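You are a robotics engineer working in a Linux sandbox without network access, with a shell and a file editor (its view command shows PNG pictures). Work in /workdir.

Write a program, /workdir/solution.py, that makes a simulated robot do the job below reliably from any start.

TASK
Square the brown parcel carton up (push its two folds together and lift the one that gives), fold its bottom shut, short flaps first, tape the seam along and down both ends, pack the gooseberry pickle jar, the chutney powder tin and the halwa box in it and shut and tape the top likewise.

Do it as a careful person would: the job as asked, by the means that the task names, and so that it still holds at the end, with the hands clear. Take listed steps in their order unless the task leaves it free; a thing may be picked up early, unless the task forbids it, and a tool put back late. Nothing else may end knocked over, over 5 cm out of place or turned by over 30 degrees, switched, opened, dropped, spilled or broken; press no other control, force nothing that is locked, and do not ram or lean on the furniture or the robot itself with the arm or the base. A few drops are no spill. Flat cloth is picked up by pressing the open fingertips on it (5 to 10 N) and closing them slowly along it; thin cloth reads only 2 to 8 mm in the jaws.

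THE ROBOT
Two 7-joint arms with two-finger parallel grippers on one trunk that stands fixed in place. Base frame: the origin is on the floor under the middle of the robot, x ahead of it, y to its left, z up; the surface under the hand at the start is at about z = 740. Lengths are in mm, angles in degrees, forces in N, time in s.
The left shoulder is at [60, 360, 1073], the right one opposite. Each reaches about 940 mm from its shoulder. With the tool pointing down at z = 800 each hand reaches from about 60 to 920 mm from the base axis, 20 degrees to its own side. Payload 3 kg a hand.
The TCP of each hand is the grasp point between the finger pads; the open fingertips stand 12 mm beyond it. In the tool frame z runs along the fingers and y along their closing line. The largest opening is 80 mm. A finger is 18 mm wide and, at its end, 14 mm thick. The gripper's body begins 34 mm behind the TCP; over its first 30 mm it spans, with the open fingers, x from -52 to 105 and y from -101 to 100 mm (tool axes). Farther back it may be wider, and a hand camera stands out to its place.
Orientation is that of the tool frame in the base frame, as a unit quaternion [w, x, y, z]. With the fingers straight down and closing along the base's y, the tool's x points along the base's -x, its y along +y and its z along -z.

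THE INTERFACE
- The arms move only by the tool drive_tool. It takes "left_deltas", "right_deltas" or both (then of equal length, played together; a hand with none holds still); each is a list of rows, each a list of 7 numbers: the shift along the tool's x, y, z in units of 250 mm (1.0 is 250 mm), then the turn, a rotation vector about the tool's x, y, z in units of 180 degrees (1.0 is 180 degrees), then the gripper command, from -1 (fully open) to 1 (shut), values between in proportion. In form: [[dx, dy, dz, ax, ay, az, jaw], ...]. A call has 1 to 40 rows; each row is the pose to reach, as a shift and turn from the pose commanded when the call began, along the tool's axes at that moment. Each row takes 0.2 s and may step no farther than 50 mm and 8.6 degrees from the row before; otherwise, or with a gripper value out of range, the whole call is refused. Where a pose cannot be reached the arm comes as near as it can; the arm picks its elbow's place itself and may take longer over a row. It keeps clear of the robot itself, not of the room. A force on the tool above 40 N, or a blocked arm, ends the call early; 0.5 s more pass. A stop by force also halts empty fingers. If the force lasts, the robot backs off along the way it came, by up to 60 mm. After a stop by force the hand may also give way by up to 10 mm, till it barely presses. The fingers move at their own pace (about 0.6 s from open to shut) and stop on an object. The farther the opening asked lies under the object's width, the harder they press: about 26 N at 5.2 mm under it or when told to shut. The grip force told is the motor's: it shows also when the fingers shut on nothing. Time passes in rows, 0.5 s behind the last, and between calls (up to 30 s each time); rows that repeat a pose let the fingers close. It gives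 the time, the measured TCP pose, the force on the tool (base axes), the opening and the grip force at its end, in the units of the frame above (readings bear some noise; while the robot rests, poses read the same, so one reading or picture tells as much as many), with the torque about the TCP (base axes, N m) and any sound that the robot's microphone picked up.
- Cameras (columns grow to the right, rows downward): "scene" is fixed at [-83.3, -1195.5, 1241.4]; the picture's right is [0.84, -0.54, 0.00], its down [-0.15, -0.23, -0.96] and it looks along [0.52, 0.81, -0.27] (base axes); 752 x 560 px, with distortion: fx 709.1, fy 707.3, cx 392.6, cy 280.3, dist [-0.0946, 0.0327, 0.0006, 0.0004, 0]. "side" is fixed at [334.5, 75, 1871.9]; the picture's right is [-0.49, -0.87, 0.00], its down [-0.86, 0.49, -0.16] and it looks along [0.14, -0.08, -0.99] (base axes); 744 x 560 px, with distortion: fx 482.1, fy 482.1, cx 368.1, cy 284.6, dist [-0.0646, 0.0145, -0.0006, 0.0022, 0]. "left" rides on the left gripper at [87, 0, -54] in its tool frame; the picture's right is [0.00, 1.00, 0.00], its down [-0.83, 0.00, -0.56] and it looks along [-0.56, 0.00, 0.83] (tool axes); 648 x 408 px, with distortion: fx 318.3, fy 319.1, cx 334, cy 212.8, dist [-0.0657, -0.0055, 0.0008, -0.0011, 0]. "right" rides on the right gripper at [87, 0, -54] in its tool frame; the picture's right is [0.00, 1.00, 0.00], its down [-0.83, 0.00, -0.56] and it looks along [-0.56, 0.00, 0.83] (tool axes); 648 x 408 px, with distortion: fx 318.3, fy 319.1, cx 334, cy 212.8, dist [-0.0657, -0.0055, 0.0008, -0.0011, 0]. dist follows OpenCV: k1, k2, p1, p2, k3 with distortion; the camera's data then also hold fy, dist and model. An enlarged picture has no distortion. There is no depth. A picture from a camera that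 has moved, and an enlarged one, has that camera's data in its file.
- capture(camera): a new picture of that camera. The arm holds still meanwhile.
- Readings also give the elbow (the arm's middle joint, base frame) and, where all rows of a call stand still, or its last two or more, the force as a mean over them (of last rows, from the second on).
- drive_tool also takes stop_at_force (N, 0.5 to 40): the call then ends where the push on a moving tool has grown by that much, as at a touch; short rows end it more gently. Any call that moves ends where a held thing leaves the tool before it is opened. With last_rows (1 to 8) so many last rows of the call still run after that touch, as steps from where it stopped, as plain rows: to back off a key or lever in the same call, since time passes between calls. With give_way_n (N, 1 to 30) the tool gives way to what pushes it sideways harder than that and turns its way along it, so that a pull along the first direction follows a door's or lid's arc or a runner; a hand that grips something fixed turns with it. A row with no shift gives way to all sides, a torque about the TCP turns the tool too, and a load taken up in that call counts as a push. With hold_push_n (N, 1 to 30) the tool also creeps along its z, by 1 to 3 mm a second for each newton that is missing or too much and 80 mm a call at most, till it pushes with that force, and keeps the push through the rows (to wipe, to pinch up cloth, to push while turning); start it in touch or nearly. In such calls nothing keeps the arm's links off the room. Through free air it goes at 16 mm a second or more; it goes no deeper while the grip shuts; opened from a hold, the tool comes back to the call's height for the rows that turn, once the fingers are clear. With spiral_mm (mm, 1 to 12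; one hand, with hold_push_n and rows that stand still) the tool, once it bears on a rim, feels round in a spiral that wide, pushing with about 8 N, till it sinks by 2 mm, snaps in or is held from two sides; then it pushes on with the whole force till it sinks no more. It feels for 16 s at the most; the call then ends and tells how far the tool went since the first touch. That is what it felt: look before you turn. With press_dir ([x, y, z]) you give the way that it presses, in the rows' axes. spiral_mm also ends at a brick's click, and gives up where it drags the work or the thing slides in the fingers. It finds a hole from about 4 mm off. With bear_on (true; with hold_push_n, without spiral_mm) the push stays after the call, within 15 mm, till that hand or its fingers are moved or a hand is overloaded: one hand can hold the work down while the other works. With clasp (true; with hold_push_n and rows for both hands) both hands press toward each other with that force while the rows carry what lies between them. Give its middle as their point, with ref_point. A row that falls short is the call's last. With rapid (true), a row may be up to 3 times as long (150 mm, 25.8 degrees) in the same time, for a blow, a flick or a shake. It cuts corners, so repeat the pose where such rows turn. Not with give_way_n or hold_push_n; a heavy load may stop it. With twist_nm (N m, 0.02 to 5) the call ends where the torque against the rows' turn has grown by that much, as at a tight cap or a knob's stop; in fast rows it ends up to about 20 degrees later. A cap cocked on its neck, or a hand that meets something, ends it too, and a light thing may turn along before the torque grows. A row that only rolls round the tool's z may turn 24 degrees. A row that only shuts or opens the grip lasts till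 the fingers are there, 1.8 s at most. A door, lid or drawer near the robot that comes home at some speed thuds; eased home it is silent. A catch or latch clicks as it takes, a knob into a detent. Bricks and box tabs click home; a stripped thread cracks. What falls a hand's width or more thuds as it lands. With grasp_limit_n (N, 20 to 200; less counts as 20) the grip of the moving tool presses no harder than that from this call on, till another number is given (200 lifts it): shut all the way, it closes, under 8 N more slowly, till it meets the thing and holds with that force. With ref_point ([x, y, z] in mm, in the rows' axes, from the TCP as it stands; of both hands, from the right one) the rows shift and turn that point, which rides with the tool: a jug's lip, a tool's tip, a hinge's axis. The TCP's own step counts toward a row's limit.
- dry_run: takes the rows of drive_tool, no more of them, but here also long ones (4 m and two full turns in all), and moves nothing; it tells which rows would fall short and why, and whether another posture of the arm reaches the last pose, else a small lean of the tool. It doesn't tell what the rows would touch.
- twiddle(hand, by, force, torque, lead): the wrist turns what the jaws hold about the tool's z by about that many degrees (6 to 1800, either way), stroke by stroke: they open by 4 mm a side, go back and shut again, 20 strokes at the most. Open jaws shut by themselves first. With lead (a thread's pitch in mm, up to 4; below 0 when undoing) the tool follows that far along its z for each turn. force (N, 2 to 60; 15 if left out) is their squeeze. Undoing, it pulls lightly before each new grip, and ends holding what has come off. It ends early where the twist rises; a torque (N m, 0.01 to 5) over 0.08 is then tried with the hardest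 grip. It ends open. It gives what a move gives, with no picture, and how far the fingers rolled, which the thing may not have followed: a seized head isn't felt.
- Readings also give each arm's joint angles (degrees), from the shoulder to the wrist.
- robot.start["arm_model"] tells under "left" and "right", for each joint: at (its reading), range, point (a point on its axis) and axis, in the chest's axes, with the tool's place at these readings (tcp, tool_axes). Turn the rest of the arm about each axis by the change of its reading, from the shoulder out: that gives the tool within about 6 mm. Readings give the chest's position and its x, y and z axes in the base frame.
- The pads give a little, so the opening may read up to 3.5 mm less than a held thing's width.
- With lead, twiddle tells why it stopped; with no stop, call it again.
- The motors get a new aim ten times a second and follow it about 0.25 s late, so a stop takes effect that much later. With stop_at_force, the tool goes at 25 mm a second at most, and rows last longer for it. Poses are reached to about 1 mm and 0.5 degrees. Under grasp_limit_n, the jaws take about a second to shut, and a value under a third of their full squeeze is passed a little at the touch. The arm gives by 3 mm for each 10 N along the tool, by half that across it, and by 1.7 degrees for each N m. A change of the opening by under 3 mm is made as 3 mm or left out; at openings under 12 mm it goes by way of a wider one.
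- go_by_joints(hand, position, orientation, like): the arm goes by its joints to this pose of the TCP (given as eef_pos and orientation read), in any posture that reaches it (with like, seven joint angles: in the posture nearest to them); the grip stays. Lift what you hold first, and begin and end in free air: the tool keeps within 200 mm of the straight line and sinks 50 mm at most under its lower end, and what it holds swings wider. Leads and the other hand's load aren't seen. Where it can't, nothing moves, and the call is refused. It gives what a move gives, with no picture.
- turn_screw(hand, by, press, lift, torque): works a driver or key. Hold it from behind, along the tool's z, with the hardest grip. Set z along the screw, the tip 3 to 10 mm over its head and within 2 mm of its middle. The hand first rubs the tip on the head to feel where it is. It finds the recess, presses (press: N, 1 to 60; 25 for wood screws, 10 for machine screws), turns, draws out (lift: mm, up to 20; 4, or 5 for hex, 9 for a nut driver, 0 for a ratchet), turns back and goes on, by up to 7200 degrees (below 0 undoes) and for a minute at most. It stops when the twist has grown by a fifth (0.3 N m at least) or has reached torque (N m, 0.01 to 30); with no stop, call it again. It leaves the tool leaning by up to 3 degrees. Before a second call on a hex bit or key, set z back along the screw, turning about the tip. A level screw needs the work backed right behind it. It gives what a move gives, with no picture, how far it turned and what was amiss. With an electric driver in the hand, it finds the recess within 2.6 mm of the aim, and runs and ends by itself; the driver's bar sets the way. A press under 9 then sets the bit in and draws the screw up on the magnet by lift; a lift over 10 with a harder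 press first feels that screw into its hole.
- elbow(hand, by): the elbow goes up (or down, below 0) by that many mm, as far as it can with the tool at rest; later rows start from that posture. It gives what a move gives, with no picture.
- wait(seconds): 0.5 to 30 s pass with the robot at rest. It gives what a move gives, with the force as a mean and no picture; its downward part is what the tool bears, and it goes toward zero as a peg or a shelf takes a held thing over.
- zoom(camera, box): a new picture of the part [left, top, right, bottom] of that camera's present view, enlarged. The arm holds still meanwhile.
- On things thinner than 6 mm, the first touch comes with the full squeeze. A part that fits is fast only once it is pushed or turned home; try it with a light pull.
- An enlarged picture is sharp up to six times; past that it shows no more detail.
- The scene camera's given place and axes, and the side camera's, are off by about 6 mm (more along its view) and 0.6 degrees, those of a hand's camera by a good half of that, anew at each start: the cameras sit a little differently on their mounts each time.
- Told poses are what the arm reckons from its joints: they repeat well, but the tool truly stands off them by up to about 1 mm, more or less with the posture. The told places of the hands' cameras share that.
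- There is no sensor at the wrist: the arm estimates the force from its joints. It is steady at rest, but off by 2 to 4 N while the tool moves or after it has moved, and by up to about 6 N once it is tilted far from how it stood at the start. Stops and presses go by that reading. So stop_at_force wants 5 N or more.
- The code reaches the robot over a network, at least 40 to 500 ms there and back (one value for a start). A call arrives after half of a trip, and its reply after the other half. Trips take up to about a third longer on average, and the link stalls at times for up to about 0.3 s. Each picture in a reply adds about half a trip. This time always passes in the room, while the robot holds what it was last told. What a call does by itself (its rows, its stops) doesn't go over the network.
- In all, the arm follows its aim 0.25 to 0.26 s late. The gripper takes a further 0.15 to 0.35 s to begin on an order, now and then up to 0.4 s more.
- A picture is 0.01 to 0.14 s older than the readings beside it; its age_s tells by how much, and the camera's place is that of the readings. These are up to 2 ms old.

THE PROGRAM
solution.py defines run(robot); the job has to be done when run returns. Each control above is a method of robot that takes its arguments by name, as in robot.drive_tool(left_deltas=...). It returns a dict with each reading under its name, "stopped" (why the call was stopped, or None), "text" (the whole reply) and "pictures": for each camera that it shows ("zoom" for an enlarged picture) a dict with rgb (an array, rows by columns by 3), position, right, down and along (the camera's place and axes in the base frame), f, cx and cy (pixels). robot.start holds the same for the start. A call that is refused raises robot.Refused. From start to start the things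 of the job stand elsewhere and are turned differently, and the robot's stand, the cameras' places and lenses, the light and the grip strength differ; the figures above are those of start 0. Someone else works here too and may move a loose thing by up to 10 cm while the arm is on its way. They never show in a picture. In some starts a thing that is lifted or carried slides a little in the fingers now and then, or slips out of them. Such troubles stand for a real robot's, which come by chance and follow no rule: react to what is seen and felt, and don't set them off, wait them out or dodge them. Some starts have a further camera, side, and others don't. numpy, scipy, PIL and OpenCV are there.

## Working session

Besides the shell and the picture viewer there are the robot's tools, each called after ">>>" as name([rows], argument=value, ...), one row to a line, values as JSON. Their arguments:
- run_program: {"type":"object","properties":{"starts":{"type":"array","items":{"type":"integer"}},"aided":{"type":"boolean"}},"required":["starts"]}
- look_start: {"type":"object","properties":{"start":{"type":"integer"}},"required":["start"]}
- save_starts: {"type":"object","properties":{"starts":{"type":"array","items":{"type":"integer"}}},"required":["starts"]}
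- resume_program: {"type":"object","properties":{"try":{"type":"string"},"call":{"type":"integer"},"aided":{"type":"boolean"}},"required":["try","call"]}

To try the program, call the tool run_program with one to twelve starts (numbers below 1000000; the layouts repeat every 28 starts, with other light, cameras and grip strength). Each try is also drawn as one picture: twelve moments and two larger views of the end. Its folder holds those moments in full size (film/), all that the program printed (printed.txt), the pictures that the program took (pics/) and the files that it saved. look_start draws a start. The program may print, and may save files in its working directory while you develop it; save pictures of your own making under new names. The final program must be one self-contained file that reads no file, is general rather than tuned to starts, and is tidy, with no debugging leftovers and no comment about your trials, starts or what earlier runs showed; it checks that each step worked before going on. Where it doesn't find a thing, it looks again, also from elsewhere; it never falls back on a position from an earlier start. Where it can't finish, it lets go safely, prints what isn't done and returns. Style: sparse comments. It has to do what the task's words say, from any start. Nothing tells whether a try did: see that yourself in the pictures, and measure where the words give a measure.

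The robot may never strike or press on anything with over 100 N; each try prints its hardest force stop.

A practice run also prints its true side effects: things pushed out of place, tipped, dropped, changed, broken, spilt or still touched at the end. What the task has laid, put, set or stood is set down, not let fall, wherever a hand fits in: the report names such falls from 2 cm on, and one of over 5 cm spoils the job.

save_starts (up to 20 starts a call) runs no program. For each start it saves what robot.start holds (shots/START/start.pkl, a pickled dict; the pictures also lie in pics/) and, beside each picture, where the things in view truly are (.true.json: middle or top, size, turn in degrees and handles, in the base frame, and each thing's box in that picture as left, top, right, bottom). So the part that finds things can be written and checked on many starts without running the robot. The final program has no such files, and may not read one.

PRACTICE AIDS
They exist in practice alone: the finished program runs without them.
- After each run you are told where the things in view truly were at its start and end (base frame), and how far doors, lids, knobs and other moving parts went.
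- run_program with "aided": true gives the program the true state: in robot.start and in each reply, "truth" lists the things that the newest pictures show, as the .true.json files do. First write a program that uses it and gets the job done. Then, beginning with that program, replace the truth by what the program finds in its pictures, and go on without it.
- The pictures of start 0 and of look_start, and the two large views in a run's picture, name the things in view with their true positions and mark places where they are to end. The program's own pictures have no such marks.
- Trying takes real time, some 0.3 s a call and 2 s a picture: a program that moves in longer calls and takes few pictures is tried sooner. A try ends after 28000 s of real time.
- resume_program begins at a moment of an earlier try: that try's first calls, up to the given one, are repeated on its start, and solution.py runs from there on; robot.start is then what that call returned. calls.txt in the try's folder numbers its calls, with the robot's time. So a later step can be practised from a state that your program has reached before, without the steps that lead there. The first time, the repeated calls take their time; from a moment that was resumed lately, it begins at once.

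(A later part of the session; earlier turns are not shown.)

```bash
cd /workdir; ls; wc -l *.py; cat lib0.py kin.py lib1.py
```

```text
cl.py
exp1.py
exp2.py
exp3.py
fl.py
fp.py
gun.py
kin.py
kt.py
kt10.py
kt2.py
kt3.py
kt4.py
kt5.py
kt6.py
kt7.py
kt8.py
kt9.py
last.sh
lay.py
lib0.py
lib1.py
log.txt
mont.py
off.py
pics
pk.py
runs
shots
solution.py
sq.py
start0
t1.py
view
   22 cl.py
   19 exp1.py
   11 exp2.py
   18 exp3.py
   38 fl.py
    5 fp.py
   25 gun.py
   28 kin.py
   13 kt.py
    9 kt10.py
   30 kt2.py
   21 kt3.py
   14 kt4.py
   13 kt5.py
   19 kt6.py
   13 kt7.py
   15 kt8.py
   17 kt9.py
   29 lay.py
  142 lib0.py
   27 lib1.py
   15 mont.py
   19 off.py
   15 pk.py
  320 solution.py
   49 sq.py
    9 t1.py
  955 total
import numpy as np, cv2, math
from scipy.spatial.transform import Rotation as Rot, Slerp
np.set_printoptions(precision=1, suppress=True, linewidth=200)
def V(*a): return np.array(a, float)
def unit(v):
    v=np.asarray(v,float); return v/np.linalg.norm(v)
def q2R(q): return Rot.from_quat([q[1],q[2],q[3],q[0]]).as_matrix()
def R2q(R):
    q=Rot.from_matrix(R).as_quat(); return [float(q[3]),float(q[0]),float(q[1]),float(q[2])]
def rot(axis,deg): return Rot.from_rotvec(unit(axis)*math.radians(deg)).as_matrix()
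def frame(z,x):
    z=unit(z); x=np.asarray(x,float); x=unit(x-z*(x@z)); return np.column_stack([x,np.cross(z,x),z])
DOWN=frame([0,0,-1],[-1,0,0])
UP=V(0,0,1)
class Bot:
    def __init__(s,robot):
        s.r=robot; s.last=robot.start; s.jaw={}; s.cmd={}
        for h in('left','right'):
            s.cmd[h]=s.pose(h)
            w=s.last[h+'_grip_width']
            s.jaw[h]=1.0 if s.last[h+'_grasp_force']>3 else 1-w/40
    def pose(s,h): return np.array(s.last[h+'_eef_pos'],float),q2R(s.last[h+'_orientation'])
    def F(s,h): return np.array(s.last[h+'_ft_force'],float)
    def show(s,tag=''):
        L=s.last
        print(tag,'t',L['t'],'stopped',L['stopped'])
        for h in('left','right'):
            print('   ',h,L[h+'_eef_pos'],'F',L[h+'_ft_force'],'T',L[h+'_torque'],'w',L[h+'_grip_width'],L[h+'_grasp_force'],'q',L[h+'_joint angles'])
    def rows(s,paths,**kw):
        n=max(len(p) for p in paths.values())
        for i in range(0,n,40):
            args={}
            for h,p in paths.items():
                p=list(p)+[p[-1]]*(n-len(p)); p0,R0=s.cmd[h]
                args[h+'_deltas']=[[*map(float,R0.T@(a-p0)/250),*map(float,Rot.from_matrix(R0.T@R).as_rotvec()/math.pi),float(np.clip(j,-1,1))] for a,R,j in p[i:i+40]]
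            s.last=s.r.drive_tool(**args,**kw)
            for h,p in paths.items():
                e=p[min(i+39,len(p)-1)]; s.jaw[h]=e[2]
                m=s.pose(h)
                off=np.linalg.norm(m[0]-e[0])>8+.4*np.linalg.norm(s.F(h)) or math.degrees(Rot.from_matrix(m[1].T@e[1]).magnitude())>7
                if off and not s.last['stopped']: s.last['stopped']='short '+h; print('SHORT',s.last['text'][:400])
                s.cmd[h]=m if s.last['stopped'] else (e[0],e[1])
            if s.last['stopped']: break
        return s.last
    def seg(s,a,b,step=45,turn=8,n=None):
        ang=math.degrees(Rot.from_matrix(a[1].T@b[1]).magnitude())
        n=n or max(1,math.ceil(np.linalg.norm(b[0]-a[0])/step),math.ceil(ang/turn))
        rv=Rot.from_matrix(a[1].T@b[1]).as_rotvec()
        return [(a[0]+(b[0]-a[0])*t,a[1]@Rot.from_rotvec(rv*t).as_matrix(),b[2]) for t in np.arange(1,n+1)/n]
    def path(s,h,way,step=45,turn=8):
        a=(*s.cmd[h],s.jaw[h]); out=[]
        for w in way:
            b=(np.asarray(w[0],float) if w[0] is not None else a[0], w[1] if len(w)>1 and w[1] is not None else a[1], 1-w[2]/40 if len(w)>2 and w[2] is not None else a[2])
            out+=s.seg(a,b,step,turn); a=b
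        return out
    def go(s,left=None,right=None,step=45,turn=8,**kw):
        return s.rows({h:s.path(h,w,step,turn) for h,w in(('left',left),('right',right)) if w},**kw)
def look_pose(cam,target,xhint):
    al=unit(np.asarray(target,float)-cam); r=np.cross(np.asarray(xhint,float),al); r=unit(r); d=np.cross(al,r)
    C=np.column_stack([r,d,al]); T=np.column_stack([V(0,1,0),unit([-.83,0,-.56]),unit([-.56,0,.83])])
    R=C@T.T
    return np.asarray(cam,float)-R@V(87,0,-54),R
def proj(pic,P):
    P=np.asarray(P,float)-pic['position']; z=P@pic['along']; x=P@pic['right']/z; y=P@pic['down']/z
    d=pic.get('dist')
    if d is not None:
        r2=x*x+y*y; k=1+d[0]*r2+d[1]*r2*r2
        x,y=x*k+2*d[2]*x*y+d[3]*(r2+2*x*x),y*k+d[2]*(r2+2*y*y)+2*d[3]*x*y
    return np.stack([pic['cx']+pic['f']*x,pic['cy']+pic.get('fy',pic['f'])*y],-1)
def campic(b,cam):
    if cam not in b.r.start['pictures']: b.r.start['pictures'][cam]=b.r.capture(camera=cam)['pictures'][cam]
    pic=dict(b.r.start['pictures'][cam])
    if cam in('left','right'):
        p,R=b.pose(cam); pic.update(position=p+R@V(87,0,-54),right=R@V(0,1,0),down=R@unit([-.83,0,-.56]),along=R@unit([-.56,0,.83]))
    return pic
def zoom_at(b,cam,P,half):
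    pic=campic(b,cam); u,v=proj(pic,P); H,W=pic['rgb'].shape[:2]
    hy=half*pic['f']/((np.asarray(P)-pic['position'])@pic['along']); hx=hy*W/H
    hx,hy=min(hx,W/2),min(hy,H/2)
    u=np.clip(u,hx,W-hx); v=np.clip(v,hy,H-hy)
    b.last=b.r.zoom(camera=cam,box=[int(u-hx),int(v-hy),int(u+hx),int(v+hy)]) if 0 else b.last
    return b.r.zoom(camera=cam,box=[int(u-hx),int(v-hy),int(u+hx),int(v+hy)])
def truth(r):
    t=r['truth']
    return {x['name'].replace('brown parcel ',''):x for x in t}
def ctruth(b,cams=('side',),tag=''):
    T={}
    for c in cams:
        r=b.r.capture(camera=c); T.update(truth(r))
    s=tag+' '
    if 'carton' in T: x=T['carton']; s+=f"front {x['centre']} yaw {x['yaw']} tilt {x['tilt']} "
    if 'carton inside' in T: x=T['carton inside']; s+=f"in {x['top']} {x['yaw']} "
    s+=' '.join(f"{''.join(w[:2] for w in n.split()[1:3])}={x['now']:.1f}" for n,x in sorted(T.items()) if 'now' in x)
    print(s); return T
def brief(b,tag=''):
    L=b.last
    print(tag,'t',L['t'],(L['stopped'] or '')[:70],'|',' | '.join(f"{h[0]} {np.array(L[h+'_eef_pos'])} F{np.array(L[h+'_ft_force'])} w{L[h+'_grip_width']}" for h in('left','right')))
import builtins,os
_log=open('log.txt','w')
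def print(*a): builtins.print(*a,file=_log,flush=True)
def wall(b,tag=''):
    T=truth(b.r.capture(camera='side')); w=[x['now'] if 'back' not in n else 180-x['now'] for n,x in T.items() if 'wall' in n]
    x=T.get('carton',{})
    print(tag,'FL',b.F('left'),'FR',b.F('right'),'L',b.pose('left')[0],'R',b.pose('right')[0],'th',w[:1],x.get('centre'),x.get('tilt'),(b.last['stopped'] or '')[:50])
    return w[0] if w else 0
def sind(a): return math.sin(math.radians(a))
def cosd(a): return math.cos(math.radians(a))

def gunT(b,cam='side',tag=''):
    T=truth(b.r.capture(camera=cam))
    for n,x in T.items():
        if 'tape' in n: print(tag,n,{k:v for k,v in x.items() if k not in('name','box')})
    return T

def joints(b,h,p,R,like=None):
    kw={} if like is None else {'like':[float(v) for v in like]}
    b.last=b.r.go_by_joints(hand=h,position=[float(v) for v in p],orientation=R2q(R),**kw); b.cmd[h]=b.pose(h)
    print('joints',h,b.last[h+'_joint angles'],b.last['stopped'],np.linalg.norm(b.cmd[h][0]-p))
def state(b,tag='',cams=('side',)):
    T={}
    for c in cams: T.update(truth(b.r.capture(camera=c)))
    x=T.get('carton',{})
    print(tag,'FL',b.F('left'),'FR',b.F('right'),x.get('centre'),x.get('yaw'),x.get('tilt'),' '.join(f"{''.join(w[0] for w in n.split()[1:3])}={x['now']:.0f}" for n,x in sorted(T.items()) if 'now' in x),(b.last['stopped'] or '')[:60])
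    return T
def cfit(T,th=None):
    w=[x['now'] if 'back' not in n else 180-x['now'] for n,x in T.items() if 'wall' in n]
    th=w[0] if w else (th or 90); d=140*V(cosd(th),0,sind(th)); n=V(-sind(th),0,cosd(th)); A,B=V(-100,0,0),V(100,0,0)
    M={'left wall':A+d,'right wall':B,'back wall':B+d}; P,Q=[],[]
    for e,g in(('bottom',-1),('top',1)):
        M.update({f'front {e} flap':V(0,51*g,-1.3),f'back {e} flap':d+V(0,51*g,1.9),f'left {e} flap':A+d/2+1.7*n+V(0,47*g,0),f'right {e} flap':B+d/2-1.7*n+V(0,47*g,0)})
    for k,v in M.items():
        if 'carton '+k in T:
            x=T['carton '+k]; P.append(v); Q.append(x['pivot'])
            if 'wall' in k: P.append(v+V(0,-100,0)); Q.append(V(*x['pivot'])+100*V(*x['axis']))
    if 'carton' in T: P.append(V(0,0,-1.3)); Q.append(T['carton']['centre'])
    P,Q=np.array(P,float),np.array(Q,float)
    R=Rot.align_vectors(Q-Q.mean(0),P-P.mean(0))[0].as_matrix()
    return Q.mean(0)-R@P.mean(0),R,th
def alltr(b,cams=('side',)):
    T={}
    for c in cams: T.update(truth(b.r.capture(camera=c)))
    return T
class Arm:
    def __init__(s,start,h):
        m=start['arm_model'][h]; C=np.array(start['chest axes'],float).T; o=np.array(start['chest position'],float)
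        s.q0=np.array(m['at'],float); s.lo,s.hi=np.array(m['range'],float).T
        s.pt=np.array(m['point'],float)@C.T+o; s.ax=np.array([unit(C@a) for a in np.array(m['axis'],float)])
        s.tcp=C@np.array(m['tcp'],float)+o; s.R=Rot.from_matrix(C@np.array(m['tool_axes'],float).T).as_matrix()
        s.K=np.array([[[0,-a[2],a[1]],[a[2],0,-a[0]],[-a[1],a[0],0]] for a in s.ax]); s.K2=s.K@s.K
    def fk(s,q):
        a=np.radians(q-s.q0); E=np.eye(3)+np.sin(a)[:,None,None]*s.K+(1-np.cos(a))[:,None,None]*s.K2
        R=np.eye(3); t=np.zeros(3); P=np.empty((7,3)); A=np.empty((7,3))
        for i in range(7):
            P[i]=R@s.pt[i]+t; A[i]=R@s.ax[i]; R=R@E[i]; t=P[i]-R@s.pt[i]
        return R@s.tcp+t,R@s.R,P,A
    def step(s,q,p,R,null=None):
        p0,R0,P,A=s.fk(q)
        J=np.vstack([np.cross(A,p0-P).T/300,A.T]); e=np.r_[(p-p0)/300,cv2.Rodrigues(R@R0.T)[0][:,0]]
        Ji=J.T@np.linalg.inv(J@J.T+1e-4*np.eye(6)); d=Ji@e
        if null is not None: n=np.radians(null); d+=n-Ji@(J@n)
        d*=min(1,.35/max(1e-9,abs(d).max()))
        return q+np.degrees(d),np.linalg.norm(e)
    def ik(s,q,p,R,n=40,centre=0):
        q=np.array(q,float)
        for _ in range(n):
            u=(2*q-s.lo-s.hi)/(s.hi-s.lo)
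            q,e=s.step(q,p,R,-centre*np.sign(u)*abs(u)**5 if centre else None); q=np.clip(q,s.lo,s.hi)
            if e<1e-3 and not centre: break
        return q,e
    def margin(s,q): return float(np.minimum(q-s.lo,s.hi-q).min())
import pickle
_st=pickle.load(open('/workdir/shots/21/start.pkl','rb'))
ARM={h:Arm(_st,h) for h in('left','right')}
def track(a,q,path,cen=3):
    m=99; Q=[]
    for p,R in path:
        if cen: q,e=a.ik(q,p,R,2,centre=cen)
        q,e=a.ik(q,p,R,15); m=min(m,a.margin(q) if e<3e-3 else -e*100); Q.append(q)
    return m,Q
def cands(a,q0,p,R,n=8):
    rng=np.random.default_rng(0); out=[]
    for i in range(n):
        q,e=a.ik(q0 if i==0 else np.clip(q0+rng.normal(0,45,7),a.lo,a.hi),p,R,50,centre=8)
        q,e=a.ik(q,p,R,20)
        if e<2e-3: out.append(q)
    return out
def plan(b,h,P,n=8):
    a=ARM[h]; q0=np.array(b.last[h+'_joint angles']); k=len(P)//2; res=[]
    for q in cands(a,q0,*P[k],n):
        m1,Q1=track(a,q,P[k:]); m2,Q2=track(a,q,P[:k][::-1]); res.append((min(m1,m2),Q2[-1],Q1[-1]))
    if not res: return -99,None
    res.sort(key=lambda r:-(min(r[0],25)-.01*abs(r[1]-q0).sum()))
    print('plan',h,round(res[0][0]),res[0][1].round(),res[0][2].round()); return res[0][0],res[0][1]
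def qs(b): return f"qL{np.round(b.last['left_joint angles'])} qR{np.round(b.last['right_joint angles'])}"
def dry(b,h,path):
    p0,R0=b.cmd[h]
    return b.r.dry_run(**{h+'_deltas':[[*map(float,R0.T@(a-p0)/250),*map(float,Rot.from_matrix(R0.T@R).as_rotvec()/math.pi),float(b.jaw[h])] for a,R in path]})
```

```bash
cd /workdir; cat sq.py cl.py fl.py gun.py fp.py pk.py
```

```text
def open_up(b,c,ex,shift=60,top=88,hold=0):
    def L(s,z,tl):
        R=frame(ex*sind(tl)-UP*cosd(tl),ex); return c+ex*s+UP*(z+18*sind(tl))-R@V(9,0,12),R
    def Rr(s,z,tr=0):
        R=frame(-ex*sind(tr)-UP*cosd(tr),-ex); return c+ex*s+UP*z-R@V(9,0,12),R
    b.go(left=[(*L(-110,120,8),50),L(-110,15,8)],right=[(*Rr(250,120),50),Rr(250,15)])
    b.go(left=[L(-110,0,8),L(-101,0,8)],right=[Rr(250,9.),Rr(241,9.)],step=5)
    b.go(left=[L(-94,0,8)],right=[Rr(234,10.5)],step=2); wall(b)
    def at(th,sh):
        k=float(np.interp(th,[2,8,20,90],[6,6,4,4])); tl=float(np.clip(th-30,8,50))
        g=math.degrees(18*(sind(tl)-sind(8))/200)
        return L(-100+k+sh,np.interp(th,[12,30],[0,1.5]),tl),Rr(100+140*cosd(th-g)-k+sh,5.+140*sind(th-g)-2*(1-cosd(th)),0)
    last=2
    for th in(15,40,60,75,top,70,55,42):
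        ths=np.linspace(last,th,int(abs(th-last)/2.5)+2)[1:]
        sh=(lambda t:float(np.interp(t,[30,70],[0,shift]))) if th>last else (lambda t:shift); last=th
        b.rows({'left':[(*at(t,sh(t))[0],-.25) for t in ths],'right':[(*at(t,sh(t))[1],-.25) for t in ths]}); wall(b,th)
        if b.last['stopped']: break
        if th==75 and hold:
            for i in range(2): b.last=b.r.wait(seconds=hold); wall(b,'hold')
    b.go(right=[(b.cmd['right'][0]+ex*25,)],left=[(b.cmd['left'][0]-ex*20,)],step=8)
    b.go(right=[(b.cmd['right'][0]+UP*150,)],left=[(b.cmd['left'][0]+UP*250,)])
    return wall(b)
def cframe(b):
    o,R,th=cfit(alltr(b)); ex=unit(R[:,0]*V(1,1,0)); o[2]=740
    return o,ex,np.cross(UP,ex)
def Vee(c,ex,th,dz,t,ds=0,w=40):
    ez=np.cross(UP,ex); R=frame(-ex*sind(t)-UP*cosd(t),-ez)
    return c+ex*(100+140*cosd(th)-35+ds)+UP*(7+140*sind(th)+dz)-R@V(0,w/2,12),R,1-w/40
def round2(b,c,ex,th0,shift=75,top=130,wait=0):
    def L(s,z,tl):
        R=frame(ex*sind(tl)-UP*cosd(tl),ex); return c+ex*s+UP*(z+18*sind(tl))-R@V(9,0,12),R
    b.go(left=[(*L(-115,120,15),50),L(-115,5,15),L(-104,1.5,15)],right=[(*Vee(c,ex,th0,80,20,12)[:2],40),Vee(c,ex,th0,4,20,12)[:2]])
    ths=np.linspace(th0,84,20); sh=np.interp(ths,[50,84],[0,shift])
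    b.rows({'left':[(*L(-101+s,1.5,float(np.clip(t-28,15,50))),-.25) for t,s in zip(ths,sh)],
            'right':[Vee(c+ex*s,ex,t,np.interp(t,[th0,78,84],[4,3,2]),20) for t,s in zip(ths,sh)]}); wall(b,'84')
    c=c+ex*shift
    b.rows({'right':[Vee(c,ex,86,-1,20),Vee(c,ex,88,-4,20)]}); wall(b,'press')
    b.go(left=[(b.cmd['left'][0]-ex*30+UP*10,),(b.cmd['left'][0]-ex*60+UP*220,),(b.cmd['left'][0]-ex*260+UP*260,)]); wall(b,'left off')
    return bend(b,c,ex,88,top,20)
def bend(b,c,ex,th0,top,t0=0):
    P=lambda t:Vee(c,ex,t,np.interp(t,[90,120],[-4,-2]),np.interp(t,[90,110],[t0,0]))
    last=th0
    for th in(110,top,105):
        b.rows({'right':[P(t) for t in np.linspace(last,th,int(abs(th-last)/3)+2)[1:]]}); wall(b,th); last=th; 
        if th==top: t0=0
    b.rows({'right':[Vee(c,ex,t,np.interp(t,[60,105],[3,-3]),0) for t in np.arange(102,59,-3)]}); wall(b,60)
    b.go(right=[(b.cmd['right'][0]+UP*60,)])
    return wall(b,'rest')
HH=('left','right')
def stand_up(b,o,ex,th,goal,yaw,h="left",p0=35,r=48,foot=121):
    ez=np.cross(UP,ex); H=140*sind(th)+7; c0=V(o[0],o[1],740+H/2)+ex*70*cosd(th)
    def grip(be,ph,t,lift,cam,slide=0):
        Q=rot(UP,yaw*t)@rot(-ex,be); c=c0+(goal-c0)*t+ez*slide; c[2]=740+foot*sind(be)+H/2*cosd(be)+lift
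        d=rot(-ex,ph)@ez
        return c+Q@(UP*(H/2-1.7)-ez*51-d*r),Q@frame(d,ex*cam)
    def carry(cam): return [grip(8+82*t,np.interp(t,[0,1],[p0-8,0]),t,np.interp(t,[0,.3,1],[0,12,15]),cam,9*(1-t)) for t in np.linspace(0,1,19)]
    best=None
    for cam in(1,-1):
        P=carry(cam); at=(grip(0,0,0,0,cam)[0],P[0][1]); pre=(at[0]-ez*55+UP*5,at[1]); hi=(pre[0]+UP*130,at[1])
        m,q=plan(b,h,[hi,pre,at]+P[::3])
        if best is None or m>best[0]+3: best=(m,q,P,at,pre,hi)
    m,q,P,at,pre,hi=best
    joints(b,h,*hi,q)
    b.go(**{h:[(*pre,80),at]},step=25); state(b,'at'); print(qs(b))
    b.rows({h:[(*at,0)]+b.seg((*at,0),(*P[0],.25),step=8)+[(*P[0],1)]}); state(b,'pinch'); print(b.last[h+'_grip_width'],b.last[h+'_grasp_force'])
    for S in(P[1:7],P[7:13],P[13:]):
        b.rows({h:[(*p,1) for p in S]}); T=state(b,'carry'); print(qs(b),b.last[h+'_grip_width']); o2,R2,_=cfit(T); print(o2,R2.T.round(2).tolist())
        if b.last['stopped']: return
    b.go(**{h:[(b.cmd[h][0]-UP*15,)]},step=4); state(b,'down')
    b.go(**{h:[(None,None,40),(b.cmd[h][0]+UP*80,)]}); return state(b,'off')
def ufit(T):
    o,R,th=cfit(T); e=unit(R[:,0]*V(1,1,0)); n=unit(R[:,2]*V(1,1,0))
    c=o+70*(e*cosd(th)+n*sind(th)); return V(c[0],c[1],740),e,n,th
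def reach(b,h,way,up=120):
    hi=(way[0][0]+UP*up,way[0][1]); m,q=plan(b,h,[hi]+way); joints(b,h,*hi,q)
def crease_short(b,c,e,zh,deep=-7,p=37,cam=1):
    def P(g,s,z):
        inw=-g*e; R=frame(inw*cosd(p)-UP*sind(p),UP*cam)
        return c+g*e*(101.7-s)+UP*(zh+z)-R@V(-9*cam,0,12),R
    G={'left':-1,'right':1}
    for h,g in G.items(): reach(b,h,[P(g,-45,35),P(g,17,deep)],90)
    def mv(*W,**kw): b.go(**{h:[(*P(g,*w),0) for w in W] for h,g in G.items()},**kw)
    mv((-45,35)); print(qs(b))
    for W in(((-15,35),(0,32)),((17,22),),((17,5),),((17,deep),),((17,10),),((17,30),(-10,45),(-45,60))):
        mv(*W,step=6); T=state(b,W[-1]); print(ufit(T))
        if b.last['stopped']: return
    b.go(**{h:[(b.cmd[h][0]+UP*80+g*e*120,)] for h,g in G.items()}); return T
def press_short(b,c,e,n,zh,h='right',off=25):
    R=frame(-UP,n); P=lambda s,z:(c+n*off+e*s+UP*(zh+z+12),R)
    reach(b,h,[P(0,85),P(0,-30)],30)
    b.go(**{h:[(*P(0,85),80)]})
    for W in(((0,0),),((0,-12),),((0,-20),),((0,45),)):
        b.go(**{h:[P(*w) for w in W]},step=10); T=state(b,W[-1],('side','right'))
        if b.last['stopped']: return
def pusher(c,n,g,p,cam,zh=172):
    R=frame(g*n*cosd(p)-UP*sind(p),UP*cam)
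    Q=lambda s,z:(c+g*n*(s-71.7)+UP*(zh+z)-R@V(0,0,12),R)
    f=V(sind(p),cosd(p))
    edge=[V(70*sind(a)-1.75*cosd(a),70*cosd(a)+1.75*sind(a))+(9-u)*f for a,u in zip((-3,5,13,21,29),(3,6.5,9.5,12,14))]
    return Q,[edge[0]-V(25,-1)]+edge,f*9
def fold_long(b,h,c,n,g,p,cam,zh=172):
    Q,E,f=pusher(c,n,g,p,cam,zh); W=[E[:2],E[2:4],E[4:],[V(36,35)+f],[V(32,15)+f],[V(28,-4)+f]]
    reach(b,h,[Q(-80,110),Q(*E[1]),Q(*W[-1][-1])],90)
    b.go(**{h:[(*Q(-80,110),30)]}); print(qs(b))
    for w in W:
        b.go(**{h:[Q(*x) for x in w]},step=8); state(b,w[-1])
        if b.last['stopped']: return
    return Q,f
def toolM(al,cam=1):
    x=V(-cosd(al),0,-sind(al))*cam; z=V(sind(al),0,-cosd(al)); return np.column_stack([x,np.cross(z,x),z])
def gunpose(roller,t,psi,M):
    gx=-UP*cosd(psi)-t*sind(psi); gz=np.cross(UP,t); G=np.column_stack([gx,np.cross(gz,gx),gz])
    return roller-G@V(188.5,-33,0),G@M
def gstate(b,tag,cam='right'):
    T=truth(b.r.capture(camera=cam)); p,R=b.pose('right'); s=''
    for n,x in T.items():
        if 'tape gun' in n:
            s+=f" c{R.T@(V(*x['centre'])-p)} h{R.T@(V(*x['handles'][0])-p)}"
        elif 'tape' in n: s+=f" {n} { {k:v for k,v in x.items() if k not in('name','box')} }"
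    L=b.last; snd=[l for l in L['text'].split('\n') if 'sound' in l or 'heard' in l]
    print(tag,p,'F',b.F('right'),'T',L['right_torque'],'w',L['right_grip_width'],L['right_grasp_force'],s,snd,(L['stopped'] or '')[:60])
def sounds(b): return [l for l in b.last['text'].split('\n') if not l.startswith(('left_','right_','t:','chest','truth')) and len(l)<200]
def fetch_gun(b):
    b.go(right=[(V(500,-400,1050),DOWN)])
    T=truth(b.r.capture(camera='right')); g=T['blue tape gun']
    G=rot(UP,g['yaw']); o=V(*g['centre'])
    p=o+G@V(-47,-17.5,0); R=frame(-UP,-G[:,0])
    b.go(right=[(p+UP*100,R,60),(p,)]); b.go(right=[(None,None,0)]*3)
    b.go(right=[(p+UP*60,)],step=10); b.go(right=[(p+UP*330,)],step=25); gstate(b,'lifted')
    return p,R
def st(b,e,tag):
    n=np.cross(UP,e); F=b.F('right'); L=b.F('left'); print(tag,'R',V(F@e,F@n,F[2]),'L',V(L@e,L@n,L[2]),'T',round(V(*b.last['right_torque'])@n,2),b.last['right_grip_width'],[l for l in b.last['text'].split('\n') if 'heard' in l],b.last['stopped'])
    return 'snap' in b.last['text']
GG=(('left',-1),('right',1))
def tip_pose(c,e,g,be,lift=0,i=0,p=12,r0=-50):
    n=np.cross(UP,e); Q=rot(e,-be); u=rot(e,-r0)@UP; R=frame(-g*e*cosd(p)-u*sind(p),u)
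    m=c+UP*(87*cosd(be)+73.3*sind(be)+lift)
    return m+Q@(g*e*(103.5-i)-n*38+UP*58-R@V(9,0,12)),Q@R
NG=(('left',-1),('right',1))
def spread_pose(c,n,g,be,dn=0,dz=0,zh=103):
    lam=np.interp(be,[10,65],[24,6]); R=frame(-UP*cosd(lam)-g*n*sind(lam),g*n); a=max(lam,be)
    k,r=(9,14) if be<90+lam else (-9,30)
    return c+g*n*(71.7+70*sind(be)-r*sind(a)-1.8*cosd(be)+dn)+UP*(zh+70*cosd(be)-r*cosd(a)+1.8*sind(be)+dz)-R@V(k,0,12),R
def spread(b,c,e,n,top=118):
    P=lambda g,be,dn=0,dz=0:spread_pose(c,n,g,be,dn,dz)
    for h,g in NG:
        W=[P(g,0,40,90),P(g,0,-18,20),P(g,60),P(g,top)]; m,q=plan(b,h,W); joints(b,h,*W[0],q)
    b.go(**{h:[(*P(g,0,-18,35),50),P(g,0,-18,15),P(g,0,-8,0)] for h,g in NG},step=15); state(b,'in'); print(qs(b))
    if b.last['stopped']: return
    for K in((0,10,20,30),(40,50,60),(70,80,90),(100,110),(top,),(100,80,60,45)):
        b.go(**{h:[P(g,k) for k in K] for h,g in NG},step=8); T=state(b,K[-1]); 
        if b.last['stopped']: return
    b.go(**{h:[P(g,45,0,120)] for h,g in NG}); T=state(b,'off'); print(ufit(T)); return T
```

```bash
cd /workdir; cat exp3.py; echo ------; ls runs; for r in 029 033 034 043 048 051 054; do echo "=== $r"; f=$(ls -d runs/${r}_*)/solution.py; awk '/^def run/{p=1} p' $f; done
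```

```text
def run(robot):
    b=Bot(robot); T=alltr(b); c,e,n,th=ufit(T); n=np.cross(UP,e); print(c,e,n,th)
    b.go(right=[(V(560,-420,1100),)])
    for nm,h,up,s0,n0,cam in(('halwa box',60,5,53,0,1),('chutney powder tin',70,2,-63,-23,-1),('gooseberry pickle jar',68,2,-21,23,1)):
        x=T[nm]; p=V(*x['centre'])+UP*(h/2+up); Rp=frame(-UP,e*cam); R=Rp
        if 'box' in nm:
            u=rot(UP,x['yaw']+90)@V(1,0,0) if 0 else rot(UP,x['yaw'])@V(1,0,0); R=frame(-UP,u*np.sign(u@Rp[:,0]))
        pl=c+e*s0+n*n0+UP*max(76,5.5+h+up)
        m,q=plan(b,'left',[(p+UP*220,R),(p,R),(pl+UP*200,Rp),(pl,Rp)]); joints(b,'left',p+UP*220,R,q)
        b.go(left=[(p+UP*30,R,60 if 'box' in nm else 74)]); b.go(left=[(p,R)],step=10); b.go(left=[(p,R,0)],grasp_limit_n=20); w=b.last['left_grip_width']
        b.go(left=[(p+UP*20,R)],step=10); b.go(left=[(p+UP*190,R)],step=30); b.last=b.r.wait(seconds=.5); print(nm,w,b.F('left'),b.last['left_grip_width'])
        b.go(left=[(pl+UP*180,Rp),(pl+UP*50,Rp)],step=35); state(b,'above')
        for z in(25,12,5,0):
            b.go(left=[(pl+UP*z,Rp)],step=6); state(b,z)
            if b.last['stopped']: return
        zoom_at(b,'scene',c+UP*130,170)
        b.go(left=[(None,None,w+12)]*2); b.go(left=[(pl+UP*60,Rp)],step=15); b.go(left=[(pl+UP*180,Rp)])
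        T2=state(b,'left',('side','left')); c,e,n,th=ufit(T2); n=np.cross(UP,e); d=V(*T2[nm]['centre'])-c; print(c,e,d@e,d@n,d[2],T2[nm]['tilt'])
------
003_start0
004_start0
005_start21
006_start21
007_start21
008_start21
009_start21
010_start21
011_start21
012_start21
013_start21
014_start21
015_start21
016_start21
017_start21
018_start21
019_start21
020_start21
021_start21
022_start21
023_start21
024_start21
025_start21
026_start21
027_start21
028_start21
029_start21
030_start21
031_start21
032_start21
033_start21
034_start21
035_start21
036_start21
037_start21
038_start21
039_start21
040_start21
041_start21
042_start21
043_start21
044_start21
045_start21
046_start21
047_start21
048_start21
049_start21
050_start21
051_start21
052_start21
053_start21
054_start21
055_start21
=== 029
def run(robot):
    b=Bot(robot); c,e,n,th=ufit(alltr(b)); G={'left':-1,'right':1}; p=37; zh=168
    def P(g,s,z):
        inw=-g*e; R=frame(inw*cosd(p)-UP*sind(p),UP)
        return c+g*e*(101.7-s)+UP*(zh+z)-R@V(-9,0,12),R
    for W in((17,30),(-5,45),(17,20),(18,10),(18,3),(18,-3),(18,10),(18,25),(-5,45)):
        b.go(**{h:[(*P(g,*W),0)] for h,g in G.items()},step=5); state(b,W)
        if b.last['stopped']: break
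    b.go(**{h:[(b.cmd[h][0]+UP*80+g*e*150,)] for h,g in G.items()}); state(b,'rest')
    zoom_at(b,'side',c+UP*200,150)
=== 033
def run(robot):
    b=Bot(robot); c,e,n,th=ufit(alltr(b)); zh=168; print(c,e,n)
    b.go(right=[(b.cmd['right'][0]+V(60,-150,30),)],left=[(b.cmd['left'][0]+UP*80,None,80)])
    R=frame(-UP,-n); P=lambda s,z:(c-n*28+e*s+UP*(zh+z+12),R)
    reach(b,'left',[P(0,85),P(0,-30)],100); state(b,'reach')
    b.go(left=[(*P(0,85),80)]); b.go(left=[P(0,30)],step=15); state(b,'30'); b.go(left=[P(0,-12)],step=15); state(b,'hold')
    r=fold_long(b,'right',c,n,-1,42,-1)
    if not r: return
    b.go(left=[P(0,190)]); state(b,'left up')
    r2=fold_long(b,'left',c,n,1,50,-1)
    if not r2: return
    b.go(right=[r[0](30,50),r[0](-60,120)],left=[r2[0](30,50),r2[0](-60,120)],step=15); state(b,'rest')
    zoom_at(b,'side',c+UP*200,150)
=== 034
def run(robot):
    b=Bot(robot); c,e,n,th=ufit(alltr(b)); print(c,e,n,th)
    b.go(right=[(b.cmd['right'][0]+V(30,-80,120),)],left=[(b.cmd['left'][0]+V(-30,80,120),)])
    joints(b,'right',V(500,-400,1120),DOWN,[0,20,0,110,0,60,0])
    fetch_gun(b)
    R=frame(-UP,e); P=lambda s,z:(c+e*s+UP*(174+z+12),R)
    reach(b,'left',[P(70,85),P(70,-5)],110); state(b,'reach')
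    b.go(left=[(*P(70,65),44)]); b.go(left=[P(70,20)],step=10); state(b,'20'); b.go(left=[P(70,3)],step=5); state(b,'3'); b.go(left=[P(70,-2)],step=3); state(b,'hold')
    M=toolM(17.2); G=lambda s,z,ps:gunpose(c+e*s+UP*(174+z),e,ps,M)
    way=[G(-170,60,0),G(-135,-55,0),G(-115,-55,0),G(-115,0,0),G(-100,12,10),G(0,12,20),G(100,12,30),G(115,0,45),G(115,-55,45)]
    m,q=plan(b,'right',way); joints(b,'right',*way[0],q); gstate(b,'start'); state(b,'start')
    b.go(right=[G(-160,-55,0),G(-125,-55,0)],step=20); gstate(b,'near'); state(b,'near')
    zoom_at(b,'scene',c+UP*200,200)
=== 043
def run(robot):
    b=Bot(robot); c,e,n,th=ufit(alltr(b)); print(c,e,n,th)
    M=toolM(18); G=lambda s,z,ps,y=0:gunpose(c+e*s+n*y+UP*(174+z),e,ps,M)
    for s in(195,200,205,210,215,220,230,240,255,270,290,320):
        b.go(right=[G(s,-45,10)],step=20,turn=5)
        if st(b,e,s): break
    state(b)
    zoom_at(b,'left',c+UP*140+e*150,110)
=== 048
def run(robot):
    b=Bot(robot); gstate(b,'start'); zoom_at(b,'left',b.pose('right')[0],120)
    b.go(left=[(V(420,250,1150),DOWN,56)])
    G=rot(UP,10); p=V(520,-380,769)+G@V(-47,-17.5,0); R=G@toolM(17)
    P=b.path('right',[(b.cmd['right'][0]+UP*60,),(p+UP*330,R)]); k=len(P)//2
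    b.rows({'right':P[:k]}); gstate(b,'half'); b.rows({'right':P[k:]}); gstate(b,'flat'); zoom_at(b,'scene',b.pose('right')[0],200)
    for z in(200,80,45,30,15,0):
        b.go(right=[(p+UP*z,R)],step=25 if z>50 else 5); gstate(b,z)
        if z==80: zoom_at(b,'scene',b.pose('right')[0],200)
        if b.last['stopped']: return
    b.go(right=[(p,R,56)]*3); b.go(right=[(p+UP*250,R)]); gunT(b)
=== 051
def run(robot):
    b=Bot(robot); c0,e0,n,th=ufit(alltr(b)); print(c0,e0,n,th)
    c=V(490,-110,740); e=rot(UP,267)@V(1,0,0); n=np.cross(UP,e)
    def S(g,t,z,i):
        ee=unit(e0+(e-e0)*t); R=frame(-g*ee*cosd(45)-UP*sind(45),UP); return c0+(c-c0)*t+g*ee*(103.5-i)+UP*(150+z)-R@V(9,0,12),R
    def P(g,t,lift,i): return tip_pose(c,e,g,90*t,lift,i)
    for h,g in GG:
        W=[S(g,0,120,-30),S(g,0,0,-20),S(g,.5,0,0),S(g,1,0,0),P(g,0,0,-20)]+[P(g,t,15,0) for t in np.linspace(0,1,7)]; m,q=plan(b,h,W); joints(b,h,*W[0],q)
    b.go(**{h:[(*S(g,0,0,-20),70)] for h,g in GG}); print(qs(b))
    b.go(**{h:[S(g,0,0,0)]+[S(g,t,0,0) for t in(.25,.5,.75,1)]+[S(g,1,0,-15)] for h,g in GG},step=10,turn=3); print(ufit(state(b,'turned')))
    b.go(**{h:[(*P(g,0,0,-20),30)] for h,g in GG}); print(qs(b))
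    b.go(**{h:[P(g,0,0,-3)] for h,g in GG},step=8); b.go(**{h:[P(g,0,0,4)] for h,g in GG},step=3); state(b,'squeeze')
    for K in([(0,12)],[(t,12) for t in np.linspace(0,.5,7)[1:]],[(t,12) for t in np.linspace(.5,1,7)[1:]],[(1,0)]):
        b.go(**{h:[P(g,t,l,4) for t,l in K] for h,g in GG},step=8,turn=5); state(b,K[-1],('side','scene')); print(qs(b))
        if b.last['stopped']: return
    b.go(**{h:[P(g,1,0,-25),P(g,1,200,-60)] for h,g in GG},step=25)
    o,R,th=cfit(alltr(b,('side','scene'))); print(o,R.round(2).tolist(),th); print(c+n*35)
    b.go(right=[(V(450,-400,1150),DOWN)])
    stand_up(b,c+n*35,e,90,V(480,-110,740),-5,foot=53)
=== 054
def run(robot):
    b=Bot(robot); c,e,n,th=ufit(alltr(b)); n=np.cross(UP,e); print(c,e,n,th)
    spread(b,c,e,n)
```

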